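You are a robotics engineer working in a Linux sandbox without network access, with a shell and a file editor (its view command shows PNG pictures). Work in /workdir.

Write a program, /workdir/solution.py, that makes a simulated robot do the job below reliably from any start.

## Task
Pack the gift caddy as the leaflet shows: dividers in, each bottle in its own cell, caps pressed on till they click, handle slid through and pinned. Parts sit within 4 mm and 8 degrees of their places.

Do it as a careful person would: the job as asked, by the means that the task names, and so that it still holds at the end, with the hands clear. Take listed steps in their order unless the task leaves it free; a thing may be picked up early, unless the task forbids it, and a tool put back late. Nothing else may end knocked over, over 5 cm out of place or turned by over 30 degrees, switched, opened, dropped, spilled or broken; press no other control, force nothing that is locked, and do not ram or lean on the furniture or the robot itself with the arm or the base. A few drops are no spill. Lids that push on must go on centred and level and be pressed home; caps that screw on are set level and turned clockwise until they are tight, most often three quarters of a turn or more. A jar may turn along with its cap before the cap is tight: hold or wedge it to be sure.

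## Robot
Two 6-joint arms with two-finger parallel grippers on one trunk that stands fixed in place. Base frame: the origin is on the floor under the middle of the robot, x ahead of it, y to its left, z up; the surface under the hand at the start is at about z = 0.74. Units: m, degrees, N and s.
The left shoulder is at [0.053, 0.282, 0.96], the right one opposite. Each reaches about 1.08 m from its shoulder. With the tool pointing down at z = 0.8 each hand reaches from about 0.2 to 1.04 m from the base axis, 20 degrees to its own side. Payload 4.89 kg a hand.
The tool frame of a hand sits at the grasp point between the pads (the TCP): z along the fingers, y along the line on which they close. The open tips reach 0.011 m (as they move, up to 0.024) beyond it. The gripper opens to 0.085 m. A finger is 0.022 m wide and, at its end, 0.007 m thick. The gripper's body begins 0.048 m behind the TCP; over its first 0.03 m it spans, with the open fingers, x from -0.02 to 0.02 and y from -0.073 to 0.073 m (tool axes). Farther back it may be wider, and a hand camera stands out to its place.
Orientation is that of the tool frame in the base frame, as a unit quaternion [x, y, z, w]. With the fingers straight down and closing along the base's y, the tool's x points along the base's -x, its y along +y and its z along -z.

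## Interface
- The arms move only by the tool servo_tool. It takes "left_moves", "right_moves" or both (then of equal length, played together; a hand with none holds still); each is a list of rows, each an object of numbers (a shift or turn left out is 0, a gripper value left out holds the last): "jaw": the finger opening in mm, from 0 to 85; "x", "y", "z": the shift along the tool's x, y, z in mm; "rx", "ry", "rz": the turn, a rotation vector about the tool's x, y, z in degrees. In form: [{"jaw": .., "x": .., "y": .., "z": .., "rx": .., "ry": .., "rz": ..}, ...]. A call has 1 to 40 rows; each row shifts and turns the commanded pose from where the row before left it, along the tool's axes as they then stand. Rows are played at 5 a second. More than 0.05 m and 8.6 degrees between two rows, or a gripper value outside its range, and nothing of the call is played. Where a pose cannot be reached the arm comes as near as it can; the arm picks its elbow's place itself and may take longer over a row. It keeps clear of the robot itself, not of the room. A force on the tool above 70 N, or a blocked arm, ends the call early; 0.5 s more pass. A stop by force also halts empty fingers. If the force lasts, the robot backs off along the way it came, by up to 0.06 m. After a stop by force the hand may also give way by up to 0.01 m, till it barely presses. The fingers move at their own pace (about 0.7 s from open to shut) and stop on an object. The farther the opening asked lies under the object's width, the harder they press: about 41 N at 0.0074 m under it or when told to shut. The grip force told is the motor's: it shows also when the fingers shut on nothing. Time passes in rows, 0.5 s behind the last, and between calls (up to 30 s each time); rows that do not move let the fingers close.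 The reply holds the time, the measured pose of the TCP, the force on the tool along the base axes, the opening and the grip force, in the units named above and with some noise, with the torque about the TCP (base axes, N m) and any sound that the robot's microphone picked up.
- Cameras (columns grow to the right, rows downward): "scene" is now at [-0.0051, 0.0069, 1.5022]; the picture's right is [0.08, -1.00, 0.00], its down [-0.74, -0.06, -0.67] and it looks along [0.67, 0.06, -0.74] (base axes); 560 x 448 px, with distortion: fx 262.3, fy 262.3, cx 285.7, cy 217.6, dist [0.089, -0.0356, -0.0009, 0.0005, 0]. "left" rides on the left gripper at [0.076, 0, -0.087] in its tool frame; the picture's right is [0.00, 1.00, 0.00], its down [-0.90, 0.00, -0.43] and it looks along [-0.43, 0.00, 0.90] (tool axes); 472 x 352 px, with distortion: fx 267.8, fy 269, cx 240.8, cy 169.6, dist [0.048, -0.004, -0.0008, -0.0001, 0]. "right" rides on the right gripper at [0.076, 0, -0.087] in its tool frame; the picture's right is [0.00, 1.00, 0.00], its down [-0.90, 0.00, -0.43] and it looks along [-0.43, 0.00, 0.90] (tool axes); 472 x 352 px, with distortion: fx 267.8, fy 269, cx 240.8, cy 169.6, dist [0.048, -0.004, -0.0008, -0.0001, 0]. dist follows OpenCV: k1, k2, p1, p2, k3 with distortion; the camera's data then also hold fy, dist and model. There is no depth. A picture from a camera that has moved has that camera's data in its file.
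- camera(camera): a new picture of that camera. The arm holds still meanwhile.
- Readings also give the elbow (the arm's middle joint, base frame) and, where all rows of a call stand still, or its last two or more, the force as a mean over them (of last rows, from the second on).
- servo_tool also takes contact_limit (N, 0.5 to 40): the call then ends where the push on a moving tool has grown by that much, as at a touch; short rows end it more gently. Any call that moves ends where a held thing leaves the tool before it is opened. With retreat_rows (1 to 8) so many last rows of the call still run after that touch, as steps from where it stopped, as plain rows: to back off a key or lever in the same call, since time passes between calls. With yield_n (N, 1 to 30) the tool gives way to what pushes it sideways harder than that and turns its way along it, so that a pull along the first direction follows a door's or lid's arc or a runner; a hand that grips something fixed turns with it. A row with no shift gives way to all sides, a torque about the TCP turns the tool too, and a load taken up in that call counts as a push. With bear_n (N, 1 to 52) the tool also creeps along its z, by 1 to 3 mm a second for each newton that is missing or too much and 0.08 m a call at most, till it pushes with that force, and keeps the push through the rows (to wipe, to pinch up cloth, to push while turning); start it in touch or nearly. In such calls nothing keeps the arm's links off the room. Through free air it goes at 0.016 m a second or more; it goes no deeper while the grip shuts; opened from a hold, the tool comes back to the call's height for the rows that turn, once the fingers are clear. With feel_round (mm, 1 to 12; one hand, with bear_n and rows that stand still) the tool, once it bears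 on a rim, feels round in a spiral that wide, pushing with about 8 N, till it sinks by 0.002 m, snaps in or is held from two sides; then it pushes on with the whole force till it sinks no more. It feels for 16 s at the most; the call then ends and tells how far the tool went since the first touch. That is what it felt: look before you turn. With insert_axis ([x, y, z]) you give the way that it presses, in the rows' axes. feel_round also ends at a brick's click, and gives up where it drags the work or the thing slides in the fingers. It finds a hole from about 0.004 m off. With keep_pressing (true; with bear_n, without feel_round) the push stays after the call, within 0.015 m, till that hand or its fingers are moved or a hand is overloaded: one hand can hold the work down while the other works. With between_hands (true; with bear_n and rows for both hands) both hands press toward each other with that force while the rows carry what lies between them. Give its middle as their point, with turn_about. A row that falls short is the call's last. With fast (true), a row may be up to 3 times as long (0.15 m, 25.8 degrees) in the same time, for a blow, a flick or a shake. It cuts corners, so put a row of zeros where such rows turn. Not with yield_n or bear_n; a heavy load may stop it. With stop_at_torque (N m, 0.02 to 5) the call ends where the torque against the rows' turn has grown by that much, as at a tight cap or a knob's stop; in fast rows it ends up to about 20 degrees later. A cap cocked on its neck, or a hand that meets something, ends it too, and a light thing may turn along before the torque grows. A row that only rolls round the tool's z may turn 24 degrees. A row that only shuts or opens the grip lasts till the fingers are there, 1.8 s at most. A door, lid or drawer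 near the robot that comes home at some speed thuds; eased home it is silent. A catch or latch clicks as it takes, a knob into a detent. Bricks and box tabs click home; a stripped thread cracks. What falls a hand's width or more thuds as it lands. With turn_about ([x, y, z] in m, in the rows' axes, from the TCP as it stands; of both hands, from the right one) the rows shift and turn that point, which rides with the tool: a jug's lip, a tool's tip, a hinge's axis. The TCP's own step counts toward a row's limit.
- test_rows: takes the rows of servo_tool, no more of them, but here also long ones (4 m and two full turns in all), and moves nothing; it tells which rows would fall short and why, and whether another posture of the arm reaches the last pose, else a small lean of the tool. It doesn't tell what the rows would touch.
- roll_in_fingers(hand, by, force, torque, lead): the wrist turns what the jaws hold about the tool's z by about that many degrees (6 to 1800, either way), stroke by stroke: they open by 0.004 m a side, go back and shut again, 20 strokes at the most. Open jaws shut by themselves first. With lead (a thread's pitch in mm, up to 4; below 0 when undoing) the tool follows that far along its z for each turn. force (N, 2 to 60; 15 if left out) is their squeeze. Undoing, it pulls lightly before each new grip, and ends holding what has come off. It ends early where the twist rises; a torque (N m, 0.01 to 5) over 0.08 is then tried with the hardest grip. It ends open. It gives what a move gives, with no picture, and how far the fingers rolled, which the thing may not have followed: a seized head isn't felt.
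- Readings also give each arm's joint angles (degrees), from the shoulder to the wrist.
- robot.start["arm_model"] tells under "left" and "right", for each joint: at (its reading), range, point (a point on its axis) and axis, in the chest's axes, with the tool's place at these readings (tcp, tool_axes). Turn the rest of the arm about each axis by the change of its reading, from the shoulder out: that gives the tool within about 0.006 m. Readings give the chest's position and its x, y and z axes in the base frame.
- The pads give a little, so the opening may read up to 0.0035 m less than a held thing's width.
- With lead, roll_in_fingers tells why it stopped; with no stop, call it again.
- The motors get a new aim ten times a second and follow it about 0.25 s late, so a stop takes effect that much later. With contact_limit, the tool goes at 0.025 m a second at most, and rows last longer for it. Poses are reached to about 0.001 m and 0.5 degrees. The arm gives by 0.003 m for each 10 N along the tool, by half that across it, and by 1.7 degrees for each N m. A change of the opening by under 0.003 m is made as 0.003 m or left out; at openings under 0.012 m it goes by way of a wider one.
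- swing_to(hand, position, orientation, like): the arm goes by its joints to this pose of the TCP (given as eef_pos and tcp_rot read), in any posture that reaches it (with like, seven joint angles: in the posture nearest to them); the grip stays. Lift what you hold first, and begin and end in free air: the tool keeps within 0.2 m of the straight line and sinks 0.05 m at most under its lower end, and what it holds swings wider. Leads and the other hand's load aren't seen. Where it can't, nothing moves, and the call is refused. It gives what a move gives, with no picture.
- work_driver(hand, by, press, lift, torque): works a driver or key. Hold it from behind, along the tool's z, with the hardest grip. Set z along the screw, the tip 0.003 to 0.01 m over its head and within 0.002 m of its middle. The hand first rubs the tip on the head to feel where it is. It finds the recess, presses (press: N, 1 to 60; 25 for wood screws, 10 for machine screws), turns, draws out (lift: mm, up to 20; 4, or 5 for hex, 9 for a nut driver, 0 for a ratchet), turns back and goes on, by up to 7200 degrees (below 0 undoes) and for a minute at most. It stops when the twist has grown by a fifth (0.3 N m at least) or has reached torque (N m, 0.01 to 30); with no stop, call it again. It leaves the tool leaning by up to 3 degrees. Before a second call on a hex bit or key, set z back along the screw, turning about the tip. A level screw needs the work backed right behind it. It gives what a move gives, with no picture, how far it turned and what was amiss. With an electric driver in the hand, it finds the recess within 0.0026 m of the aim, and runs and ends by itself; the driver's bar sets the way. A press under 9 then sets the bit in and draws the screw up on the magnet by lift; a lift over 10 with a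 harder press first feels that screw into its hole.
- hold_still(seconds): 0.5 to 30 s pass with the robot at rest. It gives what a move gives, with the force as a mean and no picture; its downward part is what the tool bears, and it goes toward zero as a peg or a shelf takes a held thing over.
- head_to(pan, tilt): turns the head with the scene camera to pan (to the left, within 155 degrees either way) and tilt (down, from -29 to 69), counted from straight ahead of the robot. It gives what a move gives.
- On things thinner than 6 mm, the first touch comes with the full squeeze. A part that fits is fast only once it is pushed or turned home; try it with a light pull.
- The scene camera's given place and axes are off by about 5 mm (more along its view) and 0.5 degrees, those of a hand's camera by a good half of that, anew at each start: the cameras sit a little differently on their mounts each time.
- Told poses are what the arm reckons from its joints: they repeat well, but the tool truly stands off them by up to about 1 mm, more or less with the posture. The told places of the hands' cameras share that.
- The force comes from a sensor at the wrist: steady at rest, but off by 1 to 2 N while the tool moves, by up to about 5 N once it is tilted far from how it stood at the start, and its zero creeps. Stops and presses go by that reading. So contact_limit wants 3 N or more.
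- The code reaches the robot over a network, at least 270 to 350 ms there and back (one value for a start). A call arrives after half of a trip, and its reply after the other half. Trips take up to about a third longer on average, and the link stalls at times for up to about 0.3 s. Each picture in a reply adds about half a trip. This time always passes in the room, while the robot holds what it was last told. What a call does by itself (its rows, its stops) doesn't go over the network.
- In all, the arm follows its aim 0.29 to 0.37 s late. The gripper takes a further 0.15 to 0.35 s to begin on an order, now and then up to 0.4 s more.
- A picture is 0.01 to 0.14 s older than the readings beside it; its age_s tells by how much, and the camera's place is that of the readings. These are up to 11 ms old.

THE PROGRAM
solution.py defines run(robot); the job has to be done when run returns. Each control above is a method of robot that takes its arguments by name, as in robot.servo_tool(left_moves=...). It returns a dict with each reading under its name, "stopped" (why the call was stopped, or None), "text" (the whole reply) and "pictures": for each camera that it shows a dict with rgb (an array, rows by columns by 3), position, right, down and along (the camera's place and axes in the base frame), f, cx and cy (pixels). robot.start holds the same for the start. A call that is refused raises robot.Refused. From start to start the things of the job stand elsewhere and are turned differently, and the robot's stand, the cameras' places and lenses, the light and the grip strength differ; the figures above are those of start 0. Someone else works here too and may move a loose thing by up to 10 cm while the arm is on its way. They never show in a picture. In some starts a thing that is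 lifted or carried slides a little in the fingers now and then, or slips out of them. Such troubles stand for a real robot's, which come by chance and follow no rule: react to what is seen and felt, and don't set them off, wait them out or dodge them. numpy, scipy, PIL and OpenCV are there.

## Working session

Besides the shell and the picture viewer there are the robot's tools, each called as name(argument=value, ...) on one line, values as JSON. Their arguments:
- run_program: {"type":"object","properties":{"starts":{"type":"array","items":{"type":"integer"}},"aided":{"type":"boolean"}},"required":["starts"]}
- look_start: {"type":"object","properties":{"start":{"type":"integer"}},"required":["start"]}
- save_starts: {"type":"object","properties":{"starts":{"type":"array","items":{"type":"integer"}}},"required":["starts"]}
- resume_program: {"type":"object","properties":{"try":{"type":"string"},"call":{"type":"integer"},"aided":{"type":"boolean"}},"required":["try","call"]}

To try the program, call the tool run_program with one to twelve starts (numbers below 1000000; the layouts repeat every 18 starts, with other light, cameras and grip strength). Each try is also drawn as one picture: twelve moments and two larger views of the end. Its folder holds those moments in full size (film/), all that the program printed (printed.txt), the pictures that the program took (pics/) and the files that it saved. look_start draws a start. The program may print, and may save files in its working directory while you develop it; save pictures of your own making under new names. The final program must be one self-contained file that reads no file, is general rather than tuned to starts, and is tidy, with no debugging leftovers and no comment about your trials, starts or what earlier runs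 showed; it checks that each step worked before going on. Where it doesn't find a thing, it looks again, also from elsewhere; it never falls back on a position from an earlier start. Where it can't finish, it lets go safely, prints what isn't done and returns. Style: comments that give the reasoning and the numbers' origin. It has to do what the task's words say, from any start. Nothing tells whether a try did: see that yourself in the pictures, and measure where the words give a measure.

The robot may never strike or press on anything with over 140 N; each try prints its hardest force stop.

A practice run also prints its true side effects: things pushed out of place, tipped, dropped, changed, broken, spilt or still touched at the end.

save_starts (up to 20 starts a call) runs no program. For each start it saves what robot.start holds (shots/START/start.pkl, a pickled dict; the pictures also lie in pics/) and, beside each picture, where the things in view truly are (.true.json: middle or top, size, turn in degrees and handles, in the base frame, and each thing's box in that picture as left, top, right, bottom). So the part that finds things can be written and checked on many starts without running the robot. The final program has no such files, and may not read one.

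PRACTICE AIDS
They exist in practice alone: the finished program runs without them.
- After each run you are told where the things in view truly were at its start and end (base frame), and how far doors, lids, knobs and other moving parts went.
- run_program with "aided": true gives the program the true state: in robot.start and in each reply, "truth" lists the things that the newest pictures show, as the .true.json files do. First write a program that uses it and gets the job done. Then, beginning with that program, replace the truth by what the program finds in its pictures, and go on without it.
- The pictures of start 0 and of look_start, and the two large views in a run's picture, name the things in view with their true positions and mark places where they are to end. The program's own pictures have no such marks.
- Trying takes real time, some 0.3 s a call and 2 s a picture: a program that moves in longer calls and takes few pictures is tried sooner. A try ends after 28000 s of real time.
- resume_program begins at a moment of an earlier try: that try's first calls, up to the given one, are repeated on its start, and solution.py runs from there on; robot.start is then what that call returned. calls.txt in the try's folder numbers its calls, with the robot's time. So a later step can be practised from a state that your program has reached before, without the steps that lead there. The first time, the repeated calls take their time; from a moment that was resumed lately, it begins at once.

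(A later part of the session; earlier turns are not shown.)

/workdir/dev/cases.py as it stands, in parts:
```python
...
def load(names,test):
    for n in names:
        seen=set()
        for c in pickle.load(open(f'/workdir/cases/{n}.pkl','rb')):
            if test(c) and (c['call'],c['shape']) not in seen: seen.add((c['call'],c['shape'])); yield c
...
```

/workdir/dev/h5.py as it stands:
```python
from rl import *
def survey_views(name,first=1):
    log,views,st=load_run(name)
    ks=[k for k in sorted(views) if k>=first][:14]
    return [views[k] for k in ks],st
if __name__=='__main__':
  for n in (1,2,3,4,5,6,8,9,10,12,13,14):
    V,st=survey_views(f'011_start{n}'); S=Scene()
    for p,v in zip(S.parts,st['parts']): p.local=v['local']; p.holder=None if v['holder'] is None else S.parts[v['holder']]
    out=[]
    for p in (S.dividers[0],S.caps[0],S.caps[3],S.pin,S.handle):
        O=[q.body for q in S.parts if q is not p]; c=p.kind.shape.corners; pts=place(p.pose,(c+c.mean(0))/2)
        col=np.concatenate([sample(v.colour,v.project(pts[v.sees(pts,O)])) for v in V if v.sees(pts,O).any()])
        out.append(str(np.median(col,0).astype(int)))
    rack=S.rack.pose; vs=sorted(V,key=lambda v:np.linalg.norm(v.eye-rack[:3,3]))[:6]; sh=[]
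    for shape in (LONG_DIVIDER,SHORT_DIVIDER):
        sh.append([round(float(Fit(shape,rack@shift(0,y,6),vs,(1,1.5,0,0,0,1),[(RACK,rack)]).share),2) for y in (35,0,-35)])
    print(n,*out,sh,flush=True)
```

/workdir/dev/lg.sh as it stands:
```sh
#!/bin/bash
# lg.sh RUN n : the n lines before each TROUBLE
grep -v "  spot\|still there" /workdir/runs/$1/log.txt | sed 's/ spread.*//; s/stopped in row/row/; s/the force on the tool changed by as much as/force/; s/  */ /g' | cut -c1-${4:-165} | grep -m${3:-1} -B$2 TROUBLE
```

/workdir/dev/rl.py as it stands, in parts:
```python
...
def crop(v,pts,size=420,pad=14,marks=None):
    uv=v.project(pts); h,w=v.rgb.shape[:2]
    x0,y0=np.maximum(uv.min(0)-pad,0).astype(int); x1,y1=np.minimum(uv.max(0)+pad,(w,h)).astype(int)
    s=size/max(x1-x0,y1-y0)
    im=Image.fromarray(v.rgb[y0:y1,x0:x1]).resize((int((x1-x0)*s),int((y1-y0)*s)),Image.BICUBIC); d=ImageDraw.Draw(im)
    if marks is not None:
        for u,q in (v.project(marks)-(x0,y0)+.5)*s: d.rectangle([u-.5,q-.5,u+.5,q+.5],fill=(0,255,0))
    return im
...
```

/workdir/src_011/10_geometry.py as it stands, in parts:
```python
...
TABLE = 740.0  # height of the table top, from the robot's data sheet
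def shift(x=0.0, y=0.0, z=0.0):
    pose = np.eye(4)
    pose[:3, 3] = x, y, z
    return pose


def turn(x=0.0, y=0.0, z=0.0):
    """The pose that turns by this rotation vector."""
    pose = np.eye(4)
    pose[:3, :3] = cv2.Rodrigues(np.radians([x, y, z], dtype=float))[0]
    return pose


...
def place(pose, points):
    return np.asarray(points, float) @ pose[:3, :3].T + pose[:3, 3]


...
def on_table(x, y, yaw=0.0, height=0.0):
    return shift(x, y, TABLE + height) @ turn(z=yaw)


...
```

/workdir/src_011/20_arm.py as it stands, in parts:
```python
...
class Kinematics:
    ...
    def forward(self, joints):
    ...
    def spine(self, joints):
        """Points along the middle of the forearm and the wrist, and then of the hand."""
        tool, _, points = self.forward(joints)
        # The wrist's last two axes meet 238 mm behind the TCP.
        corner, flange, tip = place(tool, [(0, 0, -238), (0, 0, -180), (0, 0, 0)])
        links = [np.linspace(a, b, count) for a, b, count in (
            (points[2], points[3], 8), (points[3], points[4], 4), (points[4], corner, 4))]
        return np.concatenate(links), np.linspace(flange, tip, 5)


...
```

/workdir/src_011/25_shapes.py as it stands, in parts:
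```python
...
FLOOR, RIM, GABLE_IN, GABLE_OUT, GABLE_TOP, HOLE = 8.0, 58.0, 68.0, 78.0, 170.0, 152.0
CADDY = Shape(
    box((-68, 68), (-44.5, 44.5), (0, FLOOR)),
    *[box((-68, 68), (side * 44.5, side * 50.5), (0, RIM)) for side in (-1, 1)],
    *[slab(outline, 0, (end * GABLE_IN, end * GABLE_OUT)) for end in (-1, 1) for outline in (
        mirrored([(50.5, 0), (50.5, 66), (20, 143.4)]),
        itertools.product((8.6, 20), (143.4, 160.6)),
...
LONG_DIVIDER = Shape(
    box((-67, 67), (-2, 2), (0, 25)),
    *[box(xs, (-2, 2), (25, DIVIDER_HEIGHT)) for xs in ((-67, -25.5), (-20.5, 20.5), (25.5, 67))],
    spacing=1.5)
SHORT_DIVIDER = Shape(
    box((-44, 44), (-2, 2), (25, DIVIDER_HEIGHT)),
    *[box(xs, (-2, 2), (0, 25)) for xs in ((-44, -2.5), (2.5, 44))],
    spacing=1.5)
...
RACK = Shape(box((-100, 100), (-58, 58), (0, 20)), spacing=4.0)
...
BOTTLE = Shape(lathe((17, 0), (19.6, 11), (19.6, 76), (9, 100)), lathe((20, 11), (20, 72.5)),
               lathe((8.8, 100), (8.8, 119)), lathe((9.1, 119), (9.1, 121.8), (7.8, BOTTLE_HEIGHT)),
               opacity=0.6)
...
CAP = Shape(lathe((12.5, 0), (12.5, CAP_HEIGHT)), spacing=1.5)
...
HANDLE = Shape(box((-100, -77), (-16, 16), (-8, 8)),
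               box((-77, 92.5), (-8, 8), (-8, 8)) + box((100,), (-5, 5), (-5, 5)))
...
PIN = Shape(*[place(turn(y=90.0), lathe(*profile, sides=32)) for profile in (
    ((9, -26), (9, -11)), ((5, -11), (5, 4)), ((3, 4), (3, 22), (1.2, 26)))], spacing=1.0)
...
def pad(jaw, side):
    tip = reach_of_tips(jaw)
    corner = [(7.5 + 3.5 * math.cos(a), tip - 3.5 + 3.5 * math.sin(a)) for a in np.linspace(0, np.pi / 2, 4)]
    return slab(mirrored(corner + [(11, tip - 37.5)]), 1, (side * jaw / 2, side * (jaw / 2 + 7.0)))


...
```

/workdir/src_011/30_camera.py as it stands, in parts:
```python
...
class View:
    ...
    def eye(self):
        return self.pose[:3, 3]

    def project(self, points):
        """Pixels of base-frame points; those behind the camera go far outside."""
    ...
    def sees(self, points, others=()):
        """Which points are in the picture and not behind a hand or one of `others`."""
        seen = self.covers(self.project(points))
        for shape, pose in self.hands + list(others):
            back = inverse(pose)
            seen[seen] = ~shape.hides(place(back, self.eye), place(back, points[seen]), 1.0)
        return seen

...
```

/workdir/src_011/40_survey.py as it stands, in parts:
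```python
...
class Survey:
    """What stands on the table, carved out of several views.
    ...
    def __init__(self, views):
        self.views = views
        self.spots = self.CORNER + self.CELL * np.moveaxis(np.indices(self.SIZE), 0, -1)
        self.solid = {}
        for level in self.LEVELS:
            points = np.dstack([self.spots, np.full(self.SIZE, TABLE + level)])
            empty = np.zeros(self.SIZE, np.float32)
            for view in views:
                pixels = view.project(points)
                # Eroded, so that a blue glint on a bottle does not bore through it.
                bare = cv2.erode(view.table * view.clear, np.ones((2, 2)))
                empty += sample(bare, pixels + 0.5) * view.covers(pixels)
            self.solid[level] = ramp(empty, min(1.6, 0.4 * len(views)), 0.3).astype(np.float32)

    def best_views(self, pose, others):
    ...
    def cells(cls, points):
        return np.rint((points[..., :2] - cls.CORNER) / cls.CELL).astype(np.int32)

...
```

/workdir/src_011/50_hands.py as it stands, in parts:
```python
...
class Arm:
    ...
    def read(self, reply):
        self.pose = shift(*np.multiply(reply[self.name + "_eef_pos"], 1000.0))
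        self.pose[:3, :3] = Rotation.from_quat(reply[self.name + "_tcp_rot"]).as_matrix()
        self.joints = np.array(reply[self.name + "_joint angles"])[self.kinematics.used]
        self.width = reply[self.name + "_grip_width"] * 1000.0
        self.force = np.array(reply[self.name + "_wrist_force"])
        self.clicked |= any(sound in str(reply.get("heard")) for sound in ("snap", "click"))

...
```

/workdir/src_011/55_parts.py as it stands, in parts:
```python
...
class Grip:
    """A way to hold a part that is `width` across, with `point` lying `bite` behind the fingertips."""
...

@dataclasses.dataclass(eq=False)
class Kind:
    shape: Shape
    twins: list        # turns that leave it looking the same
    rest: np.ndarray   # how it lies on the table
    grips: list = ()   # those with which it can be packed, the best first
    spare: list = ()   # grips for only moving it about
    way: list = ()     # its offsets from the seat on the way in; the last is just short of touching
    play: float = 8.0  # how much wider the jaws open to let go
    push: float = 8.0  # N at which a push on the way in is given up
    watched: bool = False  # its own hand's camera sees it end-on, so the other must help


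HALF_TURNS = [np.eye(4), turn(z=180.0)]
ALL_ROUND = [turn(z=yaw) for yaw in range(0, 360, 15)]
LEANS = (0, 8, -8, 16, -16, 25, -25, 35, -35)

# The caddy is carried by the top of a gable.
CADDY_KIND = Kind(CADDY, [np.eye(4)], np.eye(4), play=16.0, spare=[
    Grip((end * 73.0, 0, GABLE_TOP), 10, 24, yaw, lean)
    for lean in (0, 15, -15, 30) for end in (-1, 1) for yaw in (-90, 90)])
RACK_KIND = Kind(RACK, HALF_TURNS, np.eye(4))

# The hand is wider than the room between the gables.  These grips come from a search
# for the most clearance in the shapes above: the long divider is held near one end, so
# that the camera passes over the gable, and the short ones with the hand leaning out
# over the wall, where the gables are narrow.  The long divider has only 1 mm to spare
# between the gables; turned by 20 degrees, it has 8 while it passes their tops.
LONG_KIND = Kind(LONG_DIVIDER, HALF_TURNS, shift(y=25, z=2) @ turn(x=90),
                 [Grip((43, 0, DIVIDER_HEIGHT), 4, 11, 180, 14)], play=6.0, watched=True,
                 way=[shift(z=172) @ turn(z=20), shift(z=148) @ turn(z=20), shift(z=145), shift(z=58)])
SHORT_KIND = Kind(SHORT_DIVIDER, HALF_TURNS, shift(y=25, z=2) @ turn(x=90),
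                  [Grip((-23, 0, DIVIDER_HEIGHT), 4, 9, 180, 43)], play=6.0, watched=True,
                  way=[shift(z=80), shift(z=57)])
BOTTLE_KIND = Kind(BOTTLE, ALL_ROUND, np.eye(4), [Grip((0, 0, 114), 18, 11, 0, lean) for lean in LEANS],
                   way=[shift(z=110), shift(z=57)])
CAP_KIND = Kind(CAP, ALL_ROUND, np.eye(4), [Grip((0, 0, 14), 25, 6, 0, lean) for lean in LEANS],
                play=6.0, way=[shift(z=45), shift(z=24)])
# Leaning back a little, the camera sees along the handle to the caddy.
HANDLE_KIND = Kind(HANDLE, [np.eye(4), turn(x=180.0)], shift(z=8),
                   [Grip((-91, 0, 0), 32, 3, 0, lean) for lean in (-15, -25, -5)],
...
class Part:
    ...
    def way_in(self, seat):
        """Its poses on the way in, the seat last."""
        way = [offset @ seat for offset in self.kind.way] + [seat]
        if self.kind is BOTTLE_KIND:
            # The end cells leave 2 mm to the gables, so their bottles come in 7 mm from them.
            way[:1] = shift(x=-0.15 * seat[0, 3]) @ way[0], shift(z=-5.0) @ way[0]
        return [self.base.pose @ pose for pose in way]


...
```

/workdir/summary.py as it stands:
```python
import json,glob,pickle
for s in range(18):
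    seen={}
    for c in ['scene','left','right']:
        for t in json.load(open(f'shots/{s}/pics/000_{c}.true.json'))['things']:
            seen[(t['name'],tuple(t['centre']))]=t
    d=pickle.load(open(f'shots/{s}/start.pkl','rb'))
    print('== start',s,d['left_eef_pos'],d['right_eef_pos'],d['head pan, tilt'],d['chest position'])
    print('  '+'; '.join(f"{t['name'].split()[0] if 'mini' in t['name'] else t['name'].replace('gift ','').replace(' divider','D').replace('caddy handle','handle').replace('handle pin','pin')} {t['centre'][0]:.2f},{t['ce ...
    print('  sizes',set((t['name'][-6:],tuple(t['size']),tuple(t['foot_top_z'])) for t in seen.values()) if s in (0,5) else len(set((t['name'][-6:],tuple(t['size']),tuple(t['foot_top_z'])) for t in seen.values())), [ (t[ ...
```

View /workdir/start0/pics/000_scene.png

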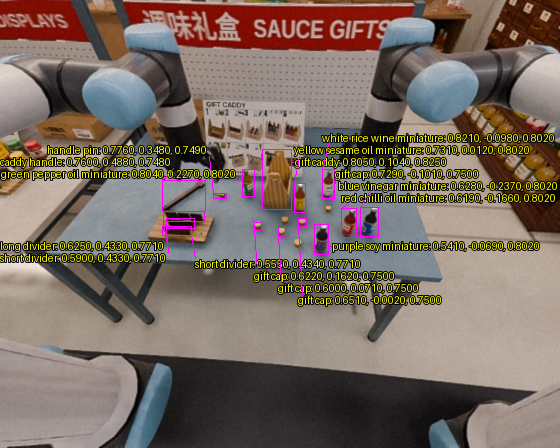

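```bash
cd /workdir && grep -h "  end\|=== step\|press" runs/011_start6/log.txt | sed 's/  */ /g' | cut -c1-110 | sed -n '1,200p' | awk 'NR<14 || (NR>22 && NR<48) || NR>68' ; python3 - <<'E'
import pickle,re,glob
for s in (1,2,6,8,9):
    L=open(f'/workdir/runs/011_start{s}/log.txt').read().split('\n')
    log=pickle.load(open(f'/workdir/runs/011_start{s}/log.pkl','rb'))
    for i,l in enumerate(L):
        if 'relocate caddy' in l:
            g=[x for x in L[i:] if ' grasp' in x][0]; c=int(re.match(r'\[(\d+)',g).group(1))
            print(s,[ (log[k][2].get('left_wrist_force'),log[k][2].get('right_wrist_force')) for k in (c-1,c+1)])
E
```

```text
[0 0s] === step 0
[22 26s] === step 1
[22 26s] === step 2
[37 90s] end [-0.5 0. 0.2 0. 0. 0.2] [-0.3 1. 5. ]
[41 94s] === step 3
[56 132s] end [ 0.6 0.4 0.7 0. -0.1 -0.2] [-1.2 -0.3 8.1]
[60 136s] === step 4
[75 173s] end [ 0.1 0.3 0.4 -0. 0.1 0.1] [ 0.2 -0.7 4.8]
[79 177s] === step 5
[91 211s] end [-0.5 0.9 -0.4 0.4 0. -0.2] [-1.2 -0.4 2.6]
[94 216s] === step 6
[105 248s] end [-1.3 -0.5 0.4 -0.2 0.1 0. ] [-1.9 -0.4 3.7]
[108 252s] === step 7
[182 432s] press 3.3587060921922784 [ 0. -0.3 1. ] False
[183 433s] press 3.158706092192233 [-0.8 0.3 6.5] False
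[184 435s] press 2.958706092192301 [-1.6 0.9 10.5] False
[185 436s] press 2.8587060921922784 [-2.3 0.8 15.1] False
[186 438s] press 2.758706092192142 [-2.6 1. 19. ] False
[187 440s] press 1.758706092192142 [-4.3 1.3 23.5] True
[188 442s] === step 12
[199 469s] end [ 0.6 0.4 0.3 0.3 0.1 -0. ] [-0.9 0.5 4.7]
[205 479s] press 2.01387650278582 [-0.8 0.1 1.1] False
[206 481s] press 1.4138765027859108 [-0.3 0. 5.4] False
[207 482s] press 1.1138765027858426 [-0.6 0.4 9.2] False
[208 484s] press 0.5138765027859336 [-1.8 1. 12.5] True
[209 486s] === step 13
[221 516s] end [-0.4 0.4 -0.1 0.2 -0.3 -0.2] [-0.7 0.2 4.9]
[227 527s] press 2.856653379077443 [-0.4 -0.8 1.8] False
[228 529s] press 2.75665337907742 [-0.9 -0.9 5.7] False
[229 530s] press 2.656653379077511 [-1.2 -1. 9.5] False
[230 532s] press 2.456653379077352 [-1.6 -0.5 13. ] False
[231 534s] press 2.356653379077329 [-1.8 -1.3 16.7] False
[232 535s] press 2.25665337907742 [-2. -0.9 22.2] False
[233 537s] press 1.3566533790773292 [-3.2 -1.5 24.1] True
[234 539s] === step 14
[245 571s] end [ 0.2 0.4 0.7 0.2 0.2 -0.1] [-1.2 -1.1 4. ]
[251 581s] press 2.876727349915882 [-0.8 -0.3 1.6] False
[252 583s] press 2.5767273499159273 [-1.2 -0.3 5.5] False
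[299 715s] press 4.849229689440108 [-1.9 0.3 26.2] False
[300 717s] press 4.649229689440176 [-0.6 0.3 31.7] False
[339 788s] end [-0.1 0.2 12.4 -0. 0.1 -0. ] [-1.1 -0.4 1.9]
[340 790s] end [-0.2 0.4 12.3 -0. 0.1 -0. ] [-1.1 -0.5 1.9]
[345 801s] end [-0.1 0.4 12.4 -0.1 0.3 0. ] [-0.3 0.2 1.4]
[346 803s] end [-0.2 0.1 12.5 0.1 -0.3 -0.2] [ 0.5 -0.7 1.7]
[347 820s] end [ 2.9 0.5 -2.1 0.2 0. -0.3] [-0.7 -0.6 2.2]
[353 830s] press -0.06842420787518222 [-0.8 -0.3 6.4] False
[354 832s] press -0.268424207875114 [-1.6 -0.6 9.9] False
[355 833s] press -1.3684242078751367 [-2.3 -0.3 13.4] True
[356 835s] === step 16
[367 865s] end [ 0.5 0.1 12.3 -0.1 -0.1 -0.4] [-1.8 -1.3 2.1]
[368 867s] end [ 0.1 0.1 12. -0.1 -0.7 0.2] [-0.9 -0.7 1.5]
[373 878s] end [ 0.4 0.2 12.1 0.1 -0.4 -0.3] [-1.2 -1.1 1.8]
[374 880s] end [-0.1 0.1 12.2 -0.2 0.1 0.2] [-1.6 -0.5 2. ]
[376 900s] end [-0.2 -0.8 10.7 0.1 -0.1 -0.7] [-1.1 -0.3 0.8]
[377 902s] end [ 0.5 -0.6 10.2 -0.1 -0. 0.1] [-1. -0.5 1.5]
[382 914s] end [ 0.9 0.6 11.8 -0.2 0.1 0.1] [-1.8 -0.8 1.9]
[383 916s] end [ 0.2 -0.3 11.6 -0.2 -0.5 0.1] [-0.9 -0.2 0.6]
[385 936s] end [-1.5 -0.3 5.2 -0.1 0.3 -0.7] [-1.4 -0.4 1.5]
[386 938s] end [-0.5 -0.3 5.4 0.1 0.2 -0.3] [-2.2 -0.3 1.1]
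[391 952s] end [ 0.2 -0.2 5.3 -0.1 0.1 0. ] [-0.1 -0.4 1.4]
[392 953s] end [ 0.3 0.1 4.9 -0. -0.1 -0.1] [-0.6 -0.2 1.8]
[394 973s] end [ 0.2 0. 3.8 0.3 0.1 -0.1] [-0.4 -0.1 2.1]
[400 983s] press -2.9507657348566454 [-0.9 0. 2.8] False
[401 985s] press -3.1507657348568046 [-1.2 0.1 6.4] False
[402 986s] press -3.450765734856759 [-1.4 0.4 12. ] False
[403 988s] press -3.650765734856691 [-1.8 -0.7 15.4] False
[404 990s] press -3.8507657348566227 [-2.1 -1.2 19.3] False
[405 991s] press -4.650765734856691 [-2.9 -1.6 23.1] True
[406 993s] === step 17
[422 1036s] end [-2.9 0.4 -0. -0.3 0.3 0.2] [-3.9 -0.1 -2.5]
[426 1039s] === step 18
[455 1106s] end [ 0.2 -0. 0.1 -0.3 0.3 -0.3] [0.2 3.5 5. ]
[459 1110s] === step 19
[460 1115s] === step 20
1 [([0.3, 0.0, 0.1], [-0.3, -0.1, 0.3]), ([0.4, -0.2, 0.0], [-0.3, -0.2, -3.5])]
8 [([-0.1, 0.1, -0.3], [0.3, -0.1, -0.5]), ([0.0, -0.1, -3.8], [0.3, -0.2, -0.6])]
9 [([-0.3, -0.5, 0.5], [0.3, 0.1, -0.8]), ([0.2, 0.3, -3.0], [0.5, 0.2, -1.0])]
```

```bash
cd /workdir && dev/lg.sh 011_start13 14 2 140; echo; head -30 runs/011_start12/log.txt | sed 's/  */ /g' | cut -c1-150 | sed -n '8,26p'
```

```text
 [0.7 0. 0.1 0. 0. 0. ]]
[22 26s] survey: missing []
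[22 26s] === step 1
[22 26s] relocate green bottle [595. 0.] 0 right
[22 26s] travel right [635. 1.8 927.9] room 40 h 140 False
[24 59s] fit1 green bottle 0.90/230 moved [-0.3 -0.5 0. 0. 0. 0. ]
[27 66s] grasp [ 0. 0.5 -0.1 0.3 0. -0.2] w 18.0 [ 0. -0.2 0.2]
[29 68s] fit2 green bottle 0.88/184 moved [-0.2 0.5 -0.1 0.3 0.2 -0. ]
[29 68s] hold vs grip [-0.3 -0.1 0.2 -0.3 0.2 0. ]
[29 68s] travel right [594.7 0.1 888.1] room 40 h 140 False
[31 72s] fit3 green bottle 0.93/197 moved [-0. -0.1 -0.3 0. 0.1 -0. ]
[31 72s] hold vs grip [-0.5 -0.3 0.4 -0.3 0.3 0. ]
[33 76s] down [ 0.3 -0.5 -0.5 -0. -0.1 0.2] [ 0.3 -0.5 1.8]
[36 79s] fit4 green bottle 0.93/239 moved [ 0.8 -0.3 0. 0. 0. 0. ]
[36 79s] TROUBLE the cap cannot be brought to a better place
--
[242 602s] fit91 yellow bottle 0.94/207 moved [ 0.6 0.2 0.6 0. 0. -0. ]
[242 602s] === step 11
[242 602s] plan cap 7.3 right
[242 602s] travel right [ 824.5 -123.4 832.6] room 21 h 190 True
[244 609s] fit92 cap 0.98/157 moved [-0.4 0.2 0. 0. 0. 0. ]
[247 616s] grasp [ 0.4 -0. -0.2 0.1 0.2 -0.1] w 24.8 [0. 0.3 0.8]
[248 618s] travel right [738.6 -29.4 932.5] room 18 h 190 True
[250 624s] fit93 caddy 0.97/347 moved [ 0.1 0. 0.5 0.1 -0. 0. ]
[250 624s] fit94 blue bottle 0.93/37 moved [ 2.1 0.1 -0. -0. 0. 0. ]
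[250 624s] fit95 cap 0.97/113 moved [ 1.2 -0. -1.7 0. 2.6 -0. ]
[250 624s] hold vs grip [-3.1 -0. 2. -0. 2.6 0. ]
[250 624s] off [-0.9 0.9 42.1 0.1 2.6 -0. ]
[252 628s] fit96 caddy 0.98/330 moved [ 0.2 0.3 -0.2 0. -0. 0. ]
[252 628s] fit97 blue bottle 0.00/0 moved [ 0. 0. 0. 0. -0. -0.]
[252 628s] TROUBLE the blue bottle is not in its place

[22 28s] spot 0.53 0.52 266 [1171.6 495.1]
[22 28s] spot 0.53 0.31 166 [ 883.3 -554.2]
[22 28s] spot 0.89 0.91 1173 [667.2 73.2]
[22 28s] spot 0.87 0.86 1156 [562.2 -12.4]
[22 28s] spot 0.84 0.82 1031 [ 556.7 -195.5]
[22 28s] spot 0.78 0.84 1137 [ 746. -112.8]
[22 28s] spot 0.64 0.83 1129 [ 637. -103.8]
[22 28s] spot 0.42 0.33 446 [741.8 420. ]
[22 28s] spot 0.4 0.2 178 [ 452.1 -344.7]
[22 28s] spot 0.39 0.16 186 [ 542.2 -134.8]
[22 28s] spot 0.39 0.15 178 [ 538.2 -135.9]
[22 28s] [[0. 0. 0.4 0. 0.6 0. ]
 [0. 0. 0.3 0. 0. 0.7]
 [0. 0. 0.8 0. 0. 0. ]
 [0. 0.7 0.2 0. 0. 0. ]
 [0. 0. 0.2 0.3 0. 0. ]]
[22 28s] spot 0.92 0.87 1423 [691.1 481.5]
[22 28s] spot 0.48 0.45 620 [1056.3 -46.1]
[22 28s] spot 0.46 0.59 935 [903.9 248.7]
```

```bash
cd /workdir && grep -n "45[0-9]\.[0-9] *-3[34]\|missing\|TROUBLE" runs/011_start12/log.txt | sed 's/  */ /g' | cut -c1-150; python3 summary.py | grep -A1 "start 12" | cut -c1-700; cat > dev/s12.py <<'E'
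from h5 import *
V,st=survey_views('011_start12')
pose=on_table(452.9,-340.2)
ims=[]
for v in V:
    uv=v.project(place(pose,[(0,0,0),(0,0,60),(0,0,124)])); print(v.hand,v.eye.round(),uv.round().tolist(),v.sees(place(pose,[(0,0,0),(0,0,60),(0,0,124)])))
E
cd dev && python3 s12.py
```

```text
16:[22 28s] spot 0.4 0.2 178 [ 452.1 -344.7]
33:[22 28s] spot 0.87 0.91 450 [ 452.9 -340.2]
41:[22 28s] survey: missing ['blue bottle']
113:[83 206s] TROUBLE the right arm fell short
== start 12 [0.5319, 0.1765, 1.0385] [0.6532, -0.2674, 1.0674] [5.1, 49.0] [0.0001, 0.0, 0.9598]
  caddy 0.66,0.22 y140; longD 0.57,0.44 y-90; shortD 0.53,0.44 y-90; shortD 0.50,0.44 y-90; purple 0.64,-0.10; red 0.67,0.07; yellow 0.56,-0.01; blue 0.73,-0.01; green 0.74,-0.11; white 0.56,-0.20; handle 0.69,0.48 y128; pin 0.44,0.07 y-146; cap 0.66,-0.21; cap 0.84,0.15; cap 0.54,-0.14; cap 0.50,0.19
left [ 558.  328. 1210.] [[-183.0, 76.0], [-246.0, 66.0], [-339.0, 51.0]] [False False False]
right [ 555. -179. 1207.] [[145.0, 79.0], [130.0, 70.0], [108.0, 55.0]] [ True  True  True]
left [ 603.  253. 1189.] [[515.0, -1226.0], [669.0, -1924.0], [1291.0, -2000.0]] [False False False]
right [ 601. -101. 1185.] [[161.0, 180.0], [152.0, 197.0], [138.0, 220.0]] [ True  True False]
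left [ 742.  298. 1203.] [[425.0, -240.0], [453.0, -302.0], [494.0, -392.0]] [False False False]
right [ 742. -145. 1200.] [[70.0, 283.0], [43.0, 301.0], [2.0, 328.0]] [False False False]
left [ 852.  307. 1203.] [[689.0, 15.0], [756.0, -8.0], [853.0, -41.0]] [False False False]
right [ 853. -153. 1201.] [[127.0, 405.0], [109.0, 443.0], [82.0, 501.0]] [False False False]
left [ 696.  298. 1172.] [[-499.0, -327.0], [-693.0, -413.0], [-1054.0, -572.0]] [False False False]
right [ 694. -150. 1168.] [[12.0, -338.0], [-49.0, -428.0], [-165.0, -599.0]] [False False False]
left [ 697.  371. 1200.] [[106.0, 535.0], [88.0, 588.0], [64.0, 659.0]] [False False False]
right [ 699. -225. 1196.] [[393.0, 69.0], [417.0, 57.0], [455.0, 39.0]] [ True  True  True]
left [ 583.  396. 1138.] [[103.0, 234.0], [95.0, 255.0], [84.0, 280.0]] [False False False]
right [ 584. -246. 1133.] [[391.0, -441.0], [437.0, -536.0], [531.0, -734.0]] [False False False]
```

```bash
cd /workdir/dev && cat > s12.py <<'E'
from h5 import *
V,st=survey_views('011_start12')
pose=on_table(730,-10)
S=Survey(V)
c=Survey.cells(pose[:3,3])
maps=np.hstack([np.pad(S.solid[l][c[0]-40:c[0]+40,c[1]-40:c[1]+40],1,constant_values=.5) for l in S.LEVELS])
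top=Image.fromarray((maps*255).astype(np.uint8)).resize((1230,246)).convert('RGB')
ims=[];ms=[]
for v in V:
    pts=place(pose,BOTTLE.corners)
    if v.sees(place(pose,[(0,0,60)]))[0]:
        ims.append(crop(v,pts,150,6)); r=v.rgb; v.rgb=np.dstack([(v.table*255).astype(np.uint8)]*3); ms.append(crop(v,pts,150,6)); v.rgb=r
W=Image.new('RGB',(1230,246+304)); W.paste(top,(0,0)); x=0
for a,b in zip(ims,ms): W.paste(a,(x,248)); W.paste(b,(x,400)); x+=a.width+2
W.save('/workdir/pics/a.png')
E
python3 s12.py
```

```text
(no output)
```

View /workdir/pics/a.png

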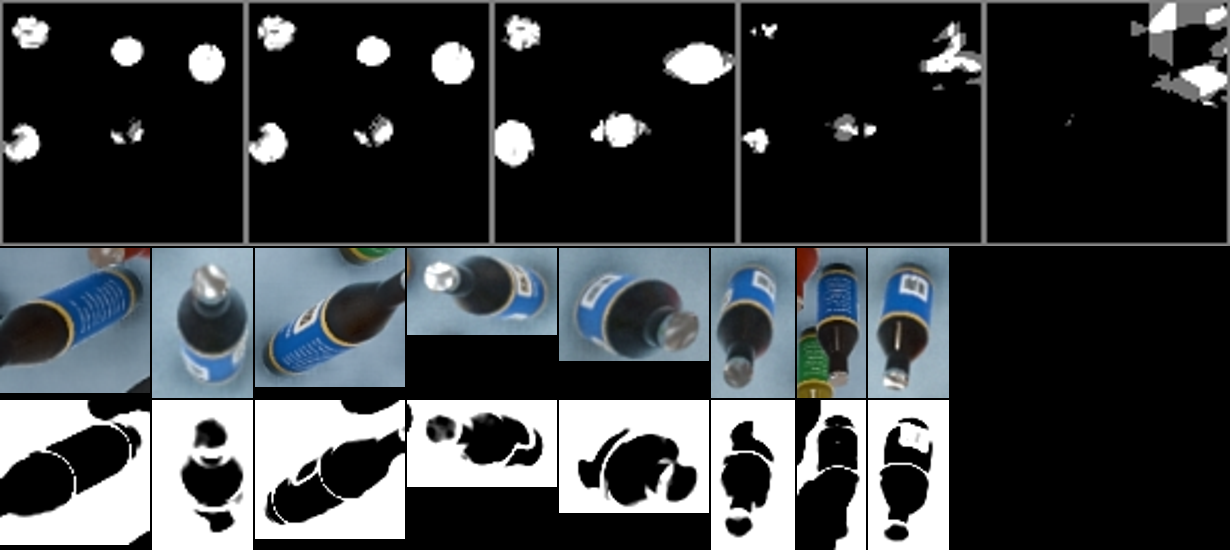

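```bash
cd /workdir && python3 - <<'E'
import re
def sub(f,a,b):
    s=open(f).read(); assert s.count(a)==1,(f,a,s.count(a)); open(f,'w').write(s.replace(a,b))
sub('src/20_arm.py','''        """Points along the middle of the forearm and the wrist, and then of the hand."""
        tool, _, points = self.forward(joints)
        # The wrist's last two axes meet 238 mm behind the TCP.
        corner, flange, tip = place(tool, [(0, 0, -238), (0, 0, -180), (0, 0, 0)])
        links = [np.linspace(a, b, count) for a, b, count in (
            (points[2], points[3], 8), (points[3], points[4], 4), (points[4], corner, 4))]
''','''        """Points along the middle of the arm, the wrist's eight last, and then of the hand."""
        tool, axes, points = self.forward(joints)
        # The upper arm runs beside the forearm's plane.
        elbow = points[2] + axes[1] * ((points[1] - points[2]) @ axes[1])
        # The wrist's last two axes meet 238 mm behind the TCP.
        corner, flange, tip = place(tool, [(0, 0, -238), (0, 0, -180), (0, 0, 0)])
        links = [np.linspace(a, b, count) for a, b, count in (
            (points[1], elbow, 8), (points[2], points[3], 8), (points[3], points[4], 4), (points[4], corner, 4))]
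''')
sub('src/40_survey.py','''        self.solid = {}
        for level in self.LEVELS:
            points = np.dstack([self.spots, np.full(self.SIZE, TABLE + level)])
            empty = np.zeros(self.SIZE, np.float32)
            for view in views:
                pixels = view.project(points)
                # Eroded, so that a blue glint on a bottle does not bore through it.
                bare = cv2.erode(view.table * view.clear, np.ones((2, 2)))
                empty''','''        self.solid = {}
        # Glints and the rims of the blue label have the table's colour too, but in
        # thin streaks.  They are wiped out, or they would bore through the bottles.
        bares = [cv2.erode(cv2.morphologyEx(view.table * view.clear, cv2.MORPH_OPEN, np.ones((5, 5))),
                           np.ones((2, 2))) for view in views]
        for level in self.LEVELS:
            points = np.dstack([self.spots, np.full(self.SIZE, TABLE + level)])
            empty = np.zeros(self.SIZE, np.float32)
            for view, bare in zip(views, bares):
                pixels = view.project(points)
                empty''')

s=open('src/55_parts.py').read()
a=s.index('@dataclasses.dataclass(eq=False)\nclass Kind'); b=s.index('@dataclasses.dataclass(eq=False)\nclass Part')
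s=s[:a]+'''@dataclasses.dataclass(eq=False)
class Kind:
    shape: Shape
    twins: list            # turns that leave it looking the same
    rest: np.ndarray       # how it is set down on the table
    grips: list = ()       # those with which it can be packed, the best first
    spare: list = ()       # grips for only moving it about
    way: list = ()         # its poses, seen from the seat, from above the gables to just short of touching
    entry: list = ()       # and on from there, to where it is let go or to 2 mm past the seat
    enough: float = 4.0    # if it sticks this near to the seat, it is in
    play: float = 8.0      # how much wider the jaws open to let go
    push: float = 8.0      # N at which a push on the way in is given up
    watched: bool = False  # its own hand's camera sees it end-on, so the other must help


def heights(*levels):
    return [shift(z=level) for level in levels]


def corner_first(x, z, tilt):
    """A short divider whose foremost lower corner lies so far from its place."""
    return shift(44.0 + x, 0.0, z) @ turn(y=tilt) @ shift(x=-44.0)


def cap_grip(lean):
    """The pads, with their round corners, reach to 2.5 mm above the cap's rim."""
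    angle = math.radians(abs(lean))
    return Grip((0, 0, 14), 25, 3.5 + (8.0 - 7.5 * math.sin(angle)) / math.cos(angle), 0, lean)


HALF_TURNS = [np.eye(4), turn(z=180.0)]
ALL_ROUND = [turn(z=yaw) for yaw in range(0, 360, 15)]
LEANS = (0, 8, -8, 16, -16, 25, -25, 35, -35)

# The caddy is carried by the top of a gable.
CADDY_KIND = Kind(CADDY, [np.eye(4)], np.eye(4), play=16.0, spare=[
    Grip((end * 73.0, 0, GABLE_TOP), 10, 24, yaw, lean)
    for lean in (0, 15, -15, 30) for end in (-1, 1) for yaw in (-90, 90)])
RACK_KIND = Kind(RACK, HALF_TURNS, np.eye(4))

# The hand is wider than the room between the gables.  These grips come from a search
# for the most clearance in the shapes above: the long divider is held near one end, so
# that the camera passes over the gable, and the short ones with the hand leaning out
# over the wall, where the gables are narrow.  Held firmly, they cannot be taken right
# down, and slide the last 10 mm in their grooves.
# The long divider has only 1 mm to spare between the gables; turned by 20 degrees, it has 8.
LONG_KIND = Kind(LONG_DIVIDER, HALF_TURNS, np.eye(4), [Grip((43, 0, 40), 4, 11, 180, 14)],
                 way=[shift(z=z) @ turn(z=20) for z in (172, 85, 58)] + heights(54),
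                 entry=heights(42, 15, 10), enough=20.0, play=6.0, watched=True)
# A short one has half a millimetre between the walls: one corner goes in first and finds its wall.
SHORT_KIND = Kind(SHORT_DIVIDER, HALF_TURNS, np.eye(4), [Grip((-23, 0, 40), 4, 9, 180, 43)],
                  way=[corner_first(-3, z, 10) for z in (172, 80, 57)],
                  entry=[corner_first(*step) for step in (
                      (-3, 45, 10), (0.8, 44, 10), (1, 42, 3), (0.6, 38, 0), (0.6, 15, 0), (0.6, 10, 0))],
                  enough=20.0, play=6.0, watched=True)
BOTTLE_KIND = Kind(BOTTLE, ALL_ROUND, np.eye(4), [Grip((0, 0, 114), 18, 11, 0, lean) for lean in LEANS],
                   way=heights(180, 110, 105, 57), entry=heights(41, 5, -2), enough=12.0)
CAP_KIND = Kind(CAP, ALL_ROUND, np.eye(4), [cap_grip(lean) for lean in LEANS],
                way=heights(62, 32, 24), entry=heights(12, 5, -2), play=6.0)
# Leaning back a little, the camera sees along the handle to the caddy.
HANDLE_KIND = Kind(HANDLE, [np.eye(4), turn(x=180.0)], shift(z=8),
                   [Grip((-91, 0, 0), 32, 3, 0, lean) for lean in (-15, -25, -5)],
                   [Grip((x, 0, 0), 16, 5, yaw) for x in (-10, -50, 30) for yaw in (0, 180)],
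                   way=[shift(x=x) for x in (-200, -195, -183)], entry=[shift(x=x) for x in (-167, -5, 2)],
                   push=5.0, watched=True)
# Leaning 45 degrees, the hand takes the pin lying and sets it upright.
PIN_KIND = Kind(PIN, [turn(x=roll) for roll in range(0, 360, 15)], shift(z=9),
                [Grip((-19, 0, 0), 18, 1, 180, 45)], [Grip((-19, 0, 0), 18, 6, yaw) for yaw in (0, 180)],
                way=[shift(x=x) for x in (-50, -35, -27)], entry=[shift(x=x) for x in (-11, -5, 2)],
                watched=True)


'''+s[b:]
open('src/55_parts.py','w').write(s)
sub('src/55_parts.py','''        """Its poses on the way in, the seat last."""
        way = [offset @ seat for offset in self.kind.way] + [seat]
        if self.kind is BOTTLE_KIND:
            # The end cells leave 2 mm to the gables, so their bottles come in 7 mm from them.
            way[:1] = shift(x=-0.15 * seat[0, 3]) @ way[0], shift(z=-5.0) @ way[0]
''','''        """Its poses on the way in and through the entry."""
        way = [seat @ offset for offset in self.kind.way + self.kind.entry]
        if self.kind is BOTTLE_KIND:
            # The end cells leave 2 mm to the gables, so their bottles come in 7 mm from them.
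            way[:2] = [shift(x=-0.15 * seat[0, 3]) @ pose for pose in way[:2]]
''')
E
```

```text
(no output)
```

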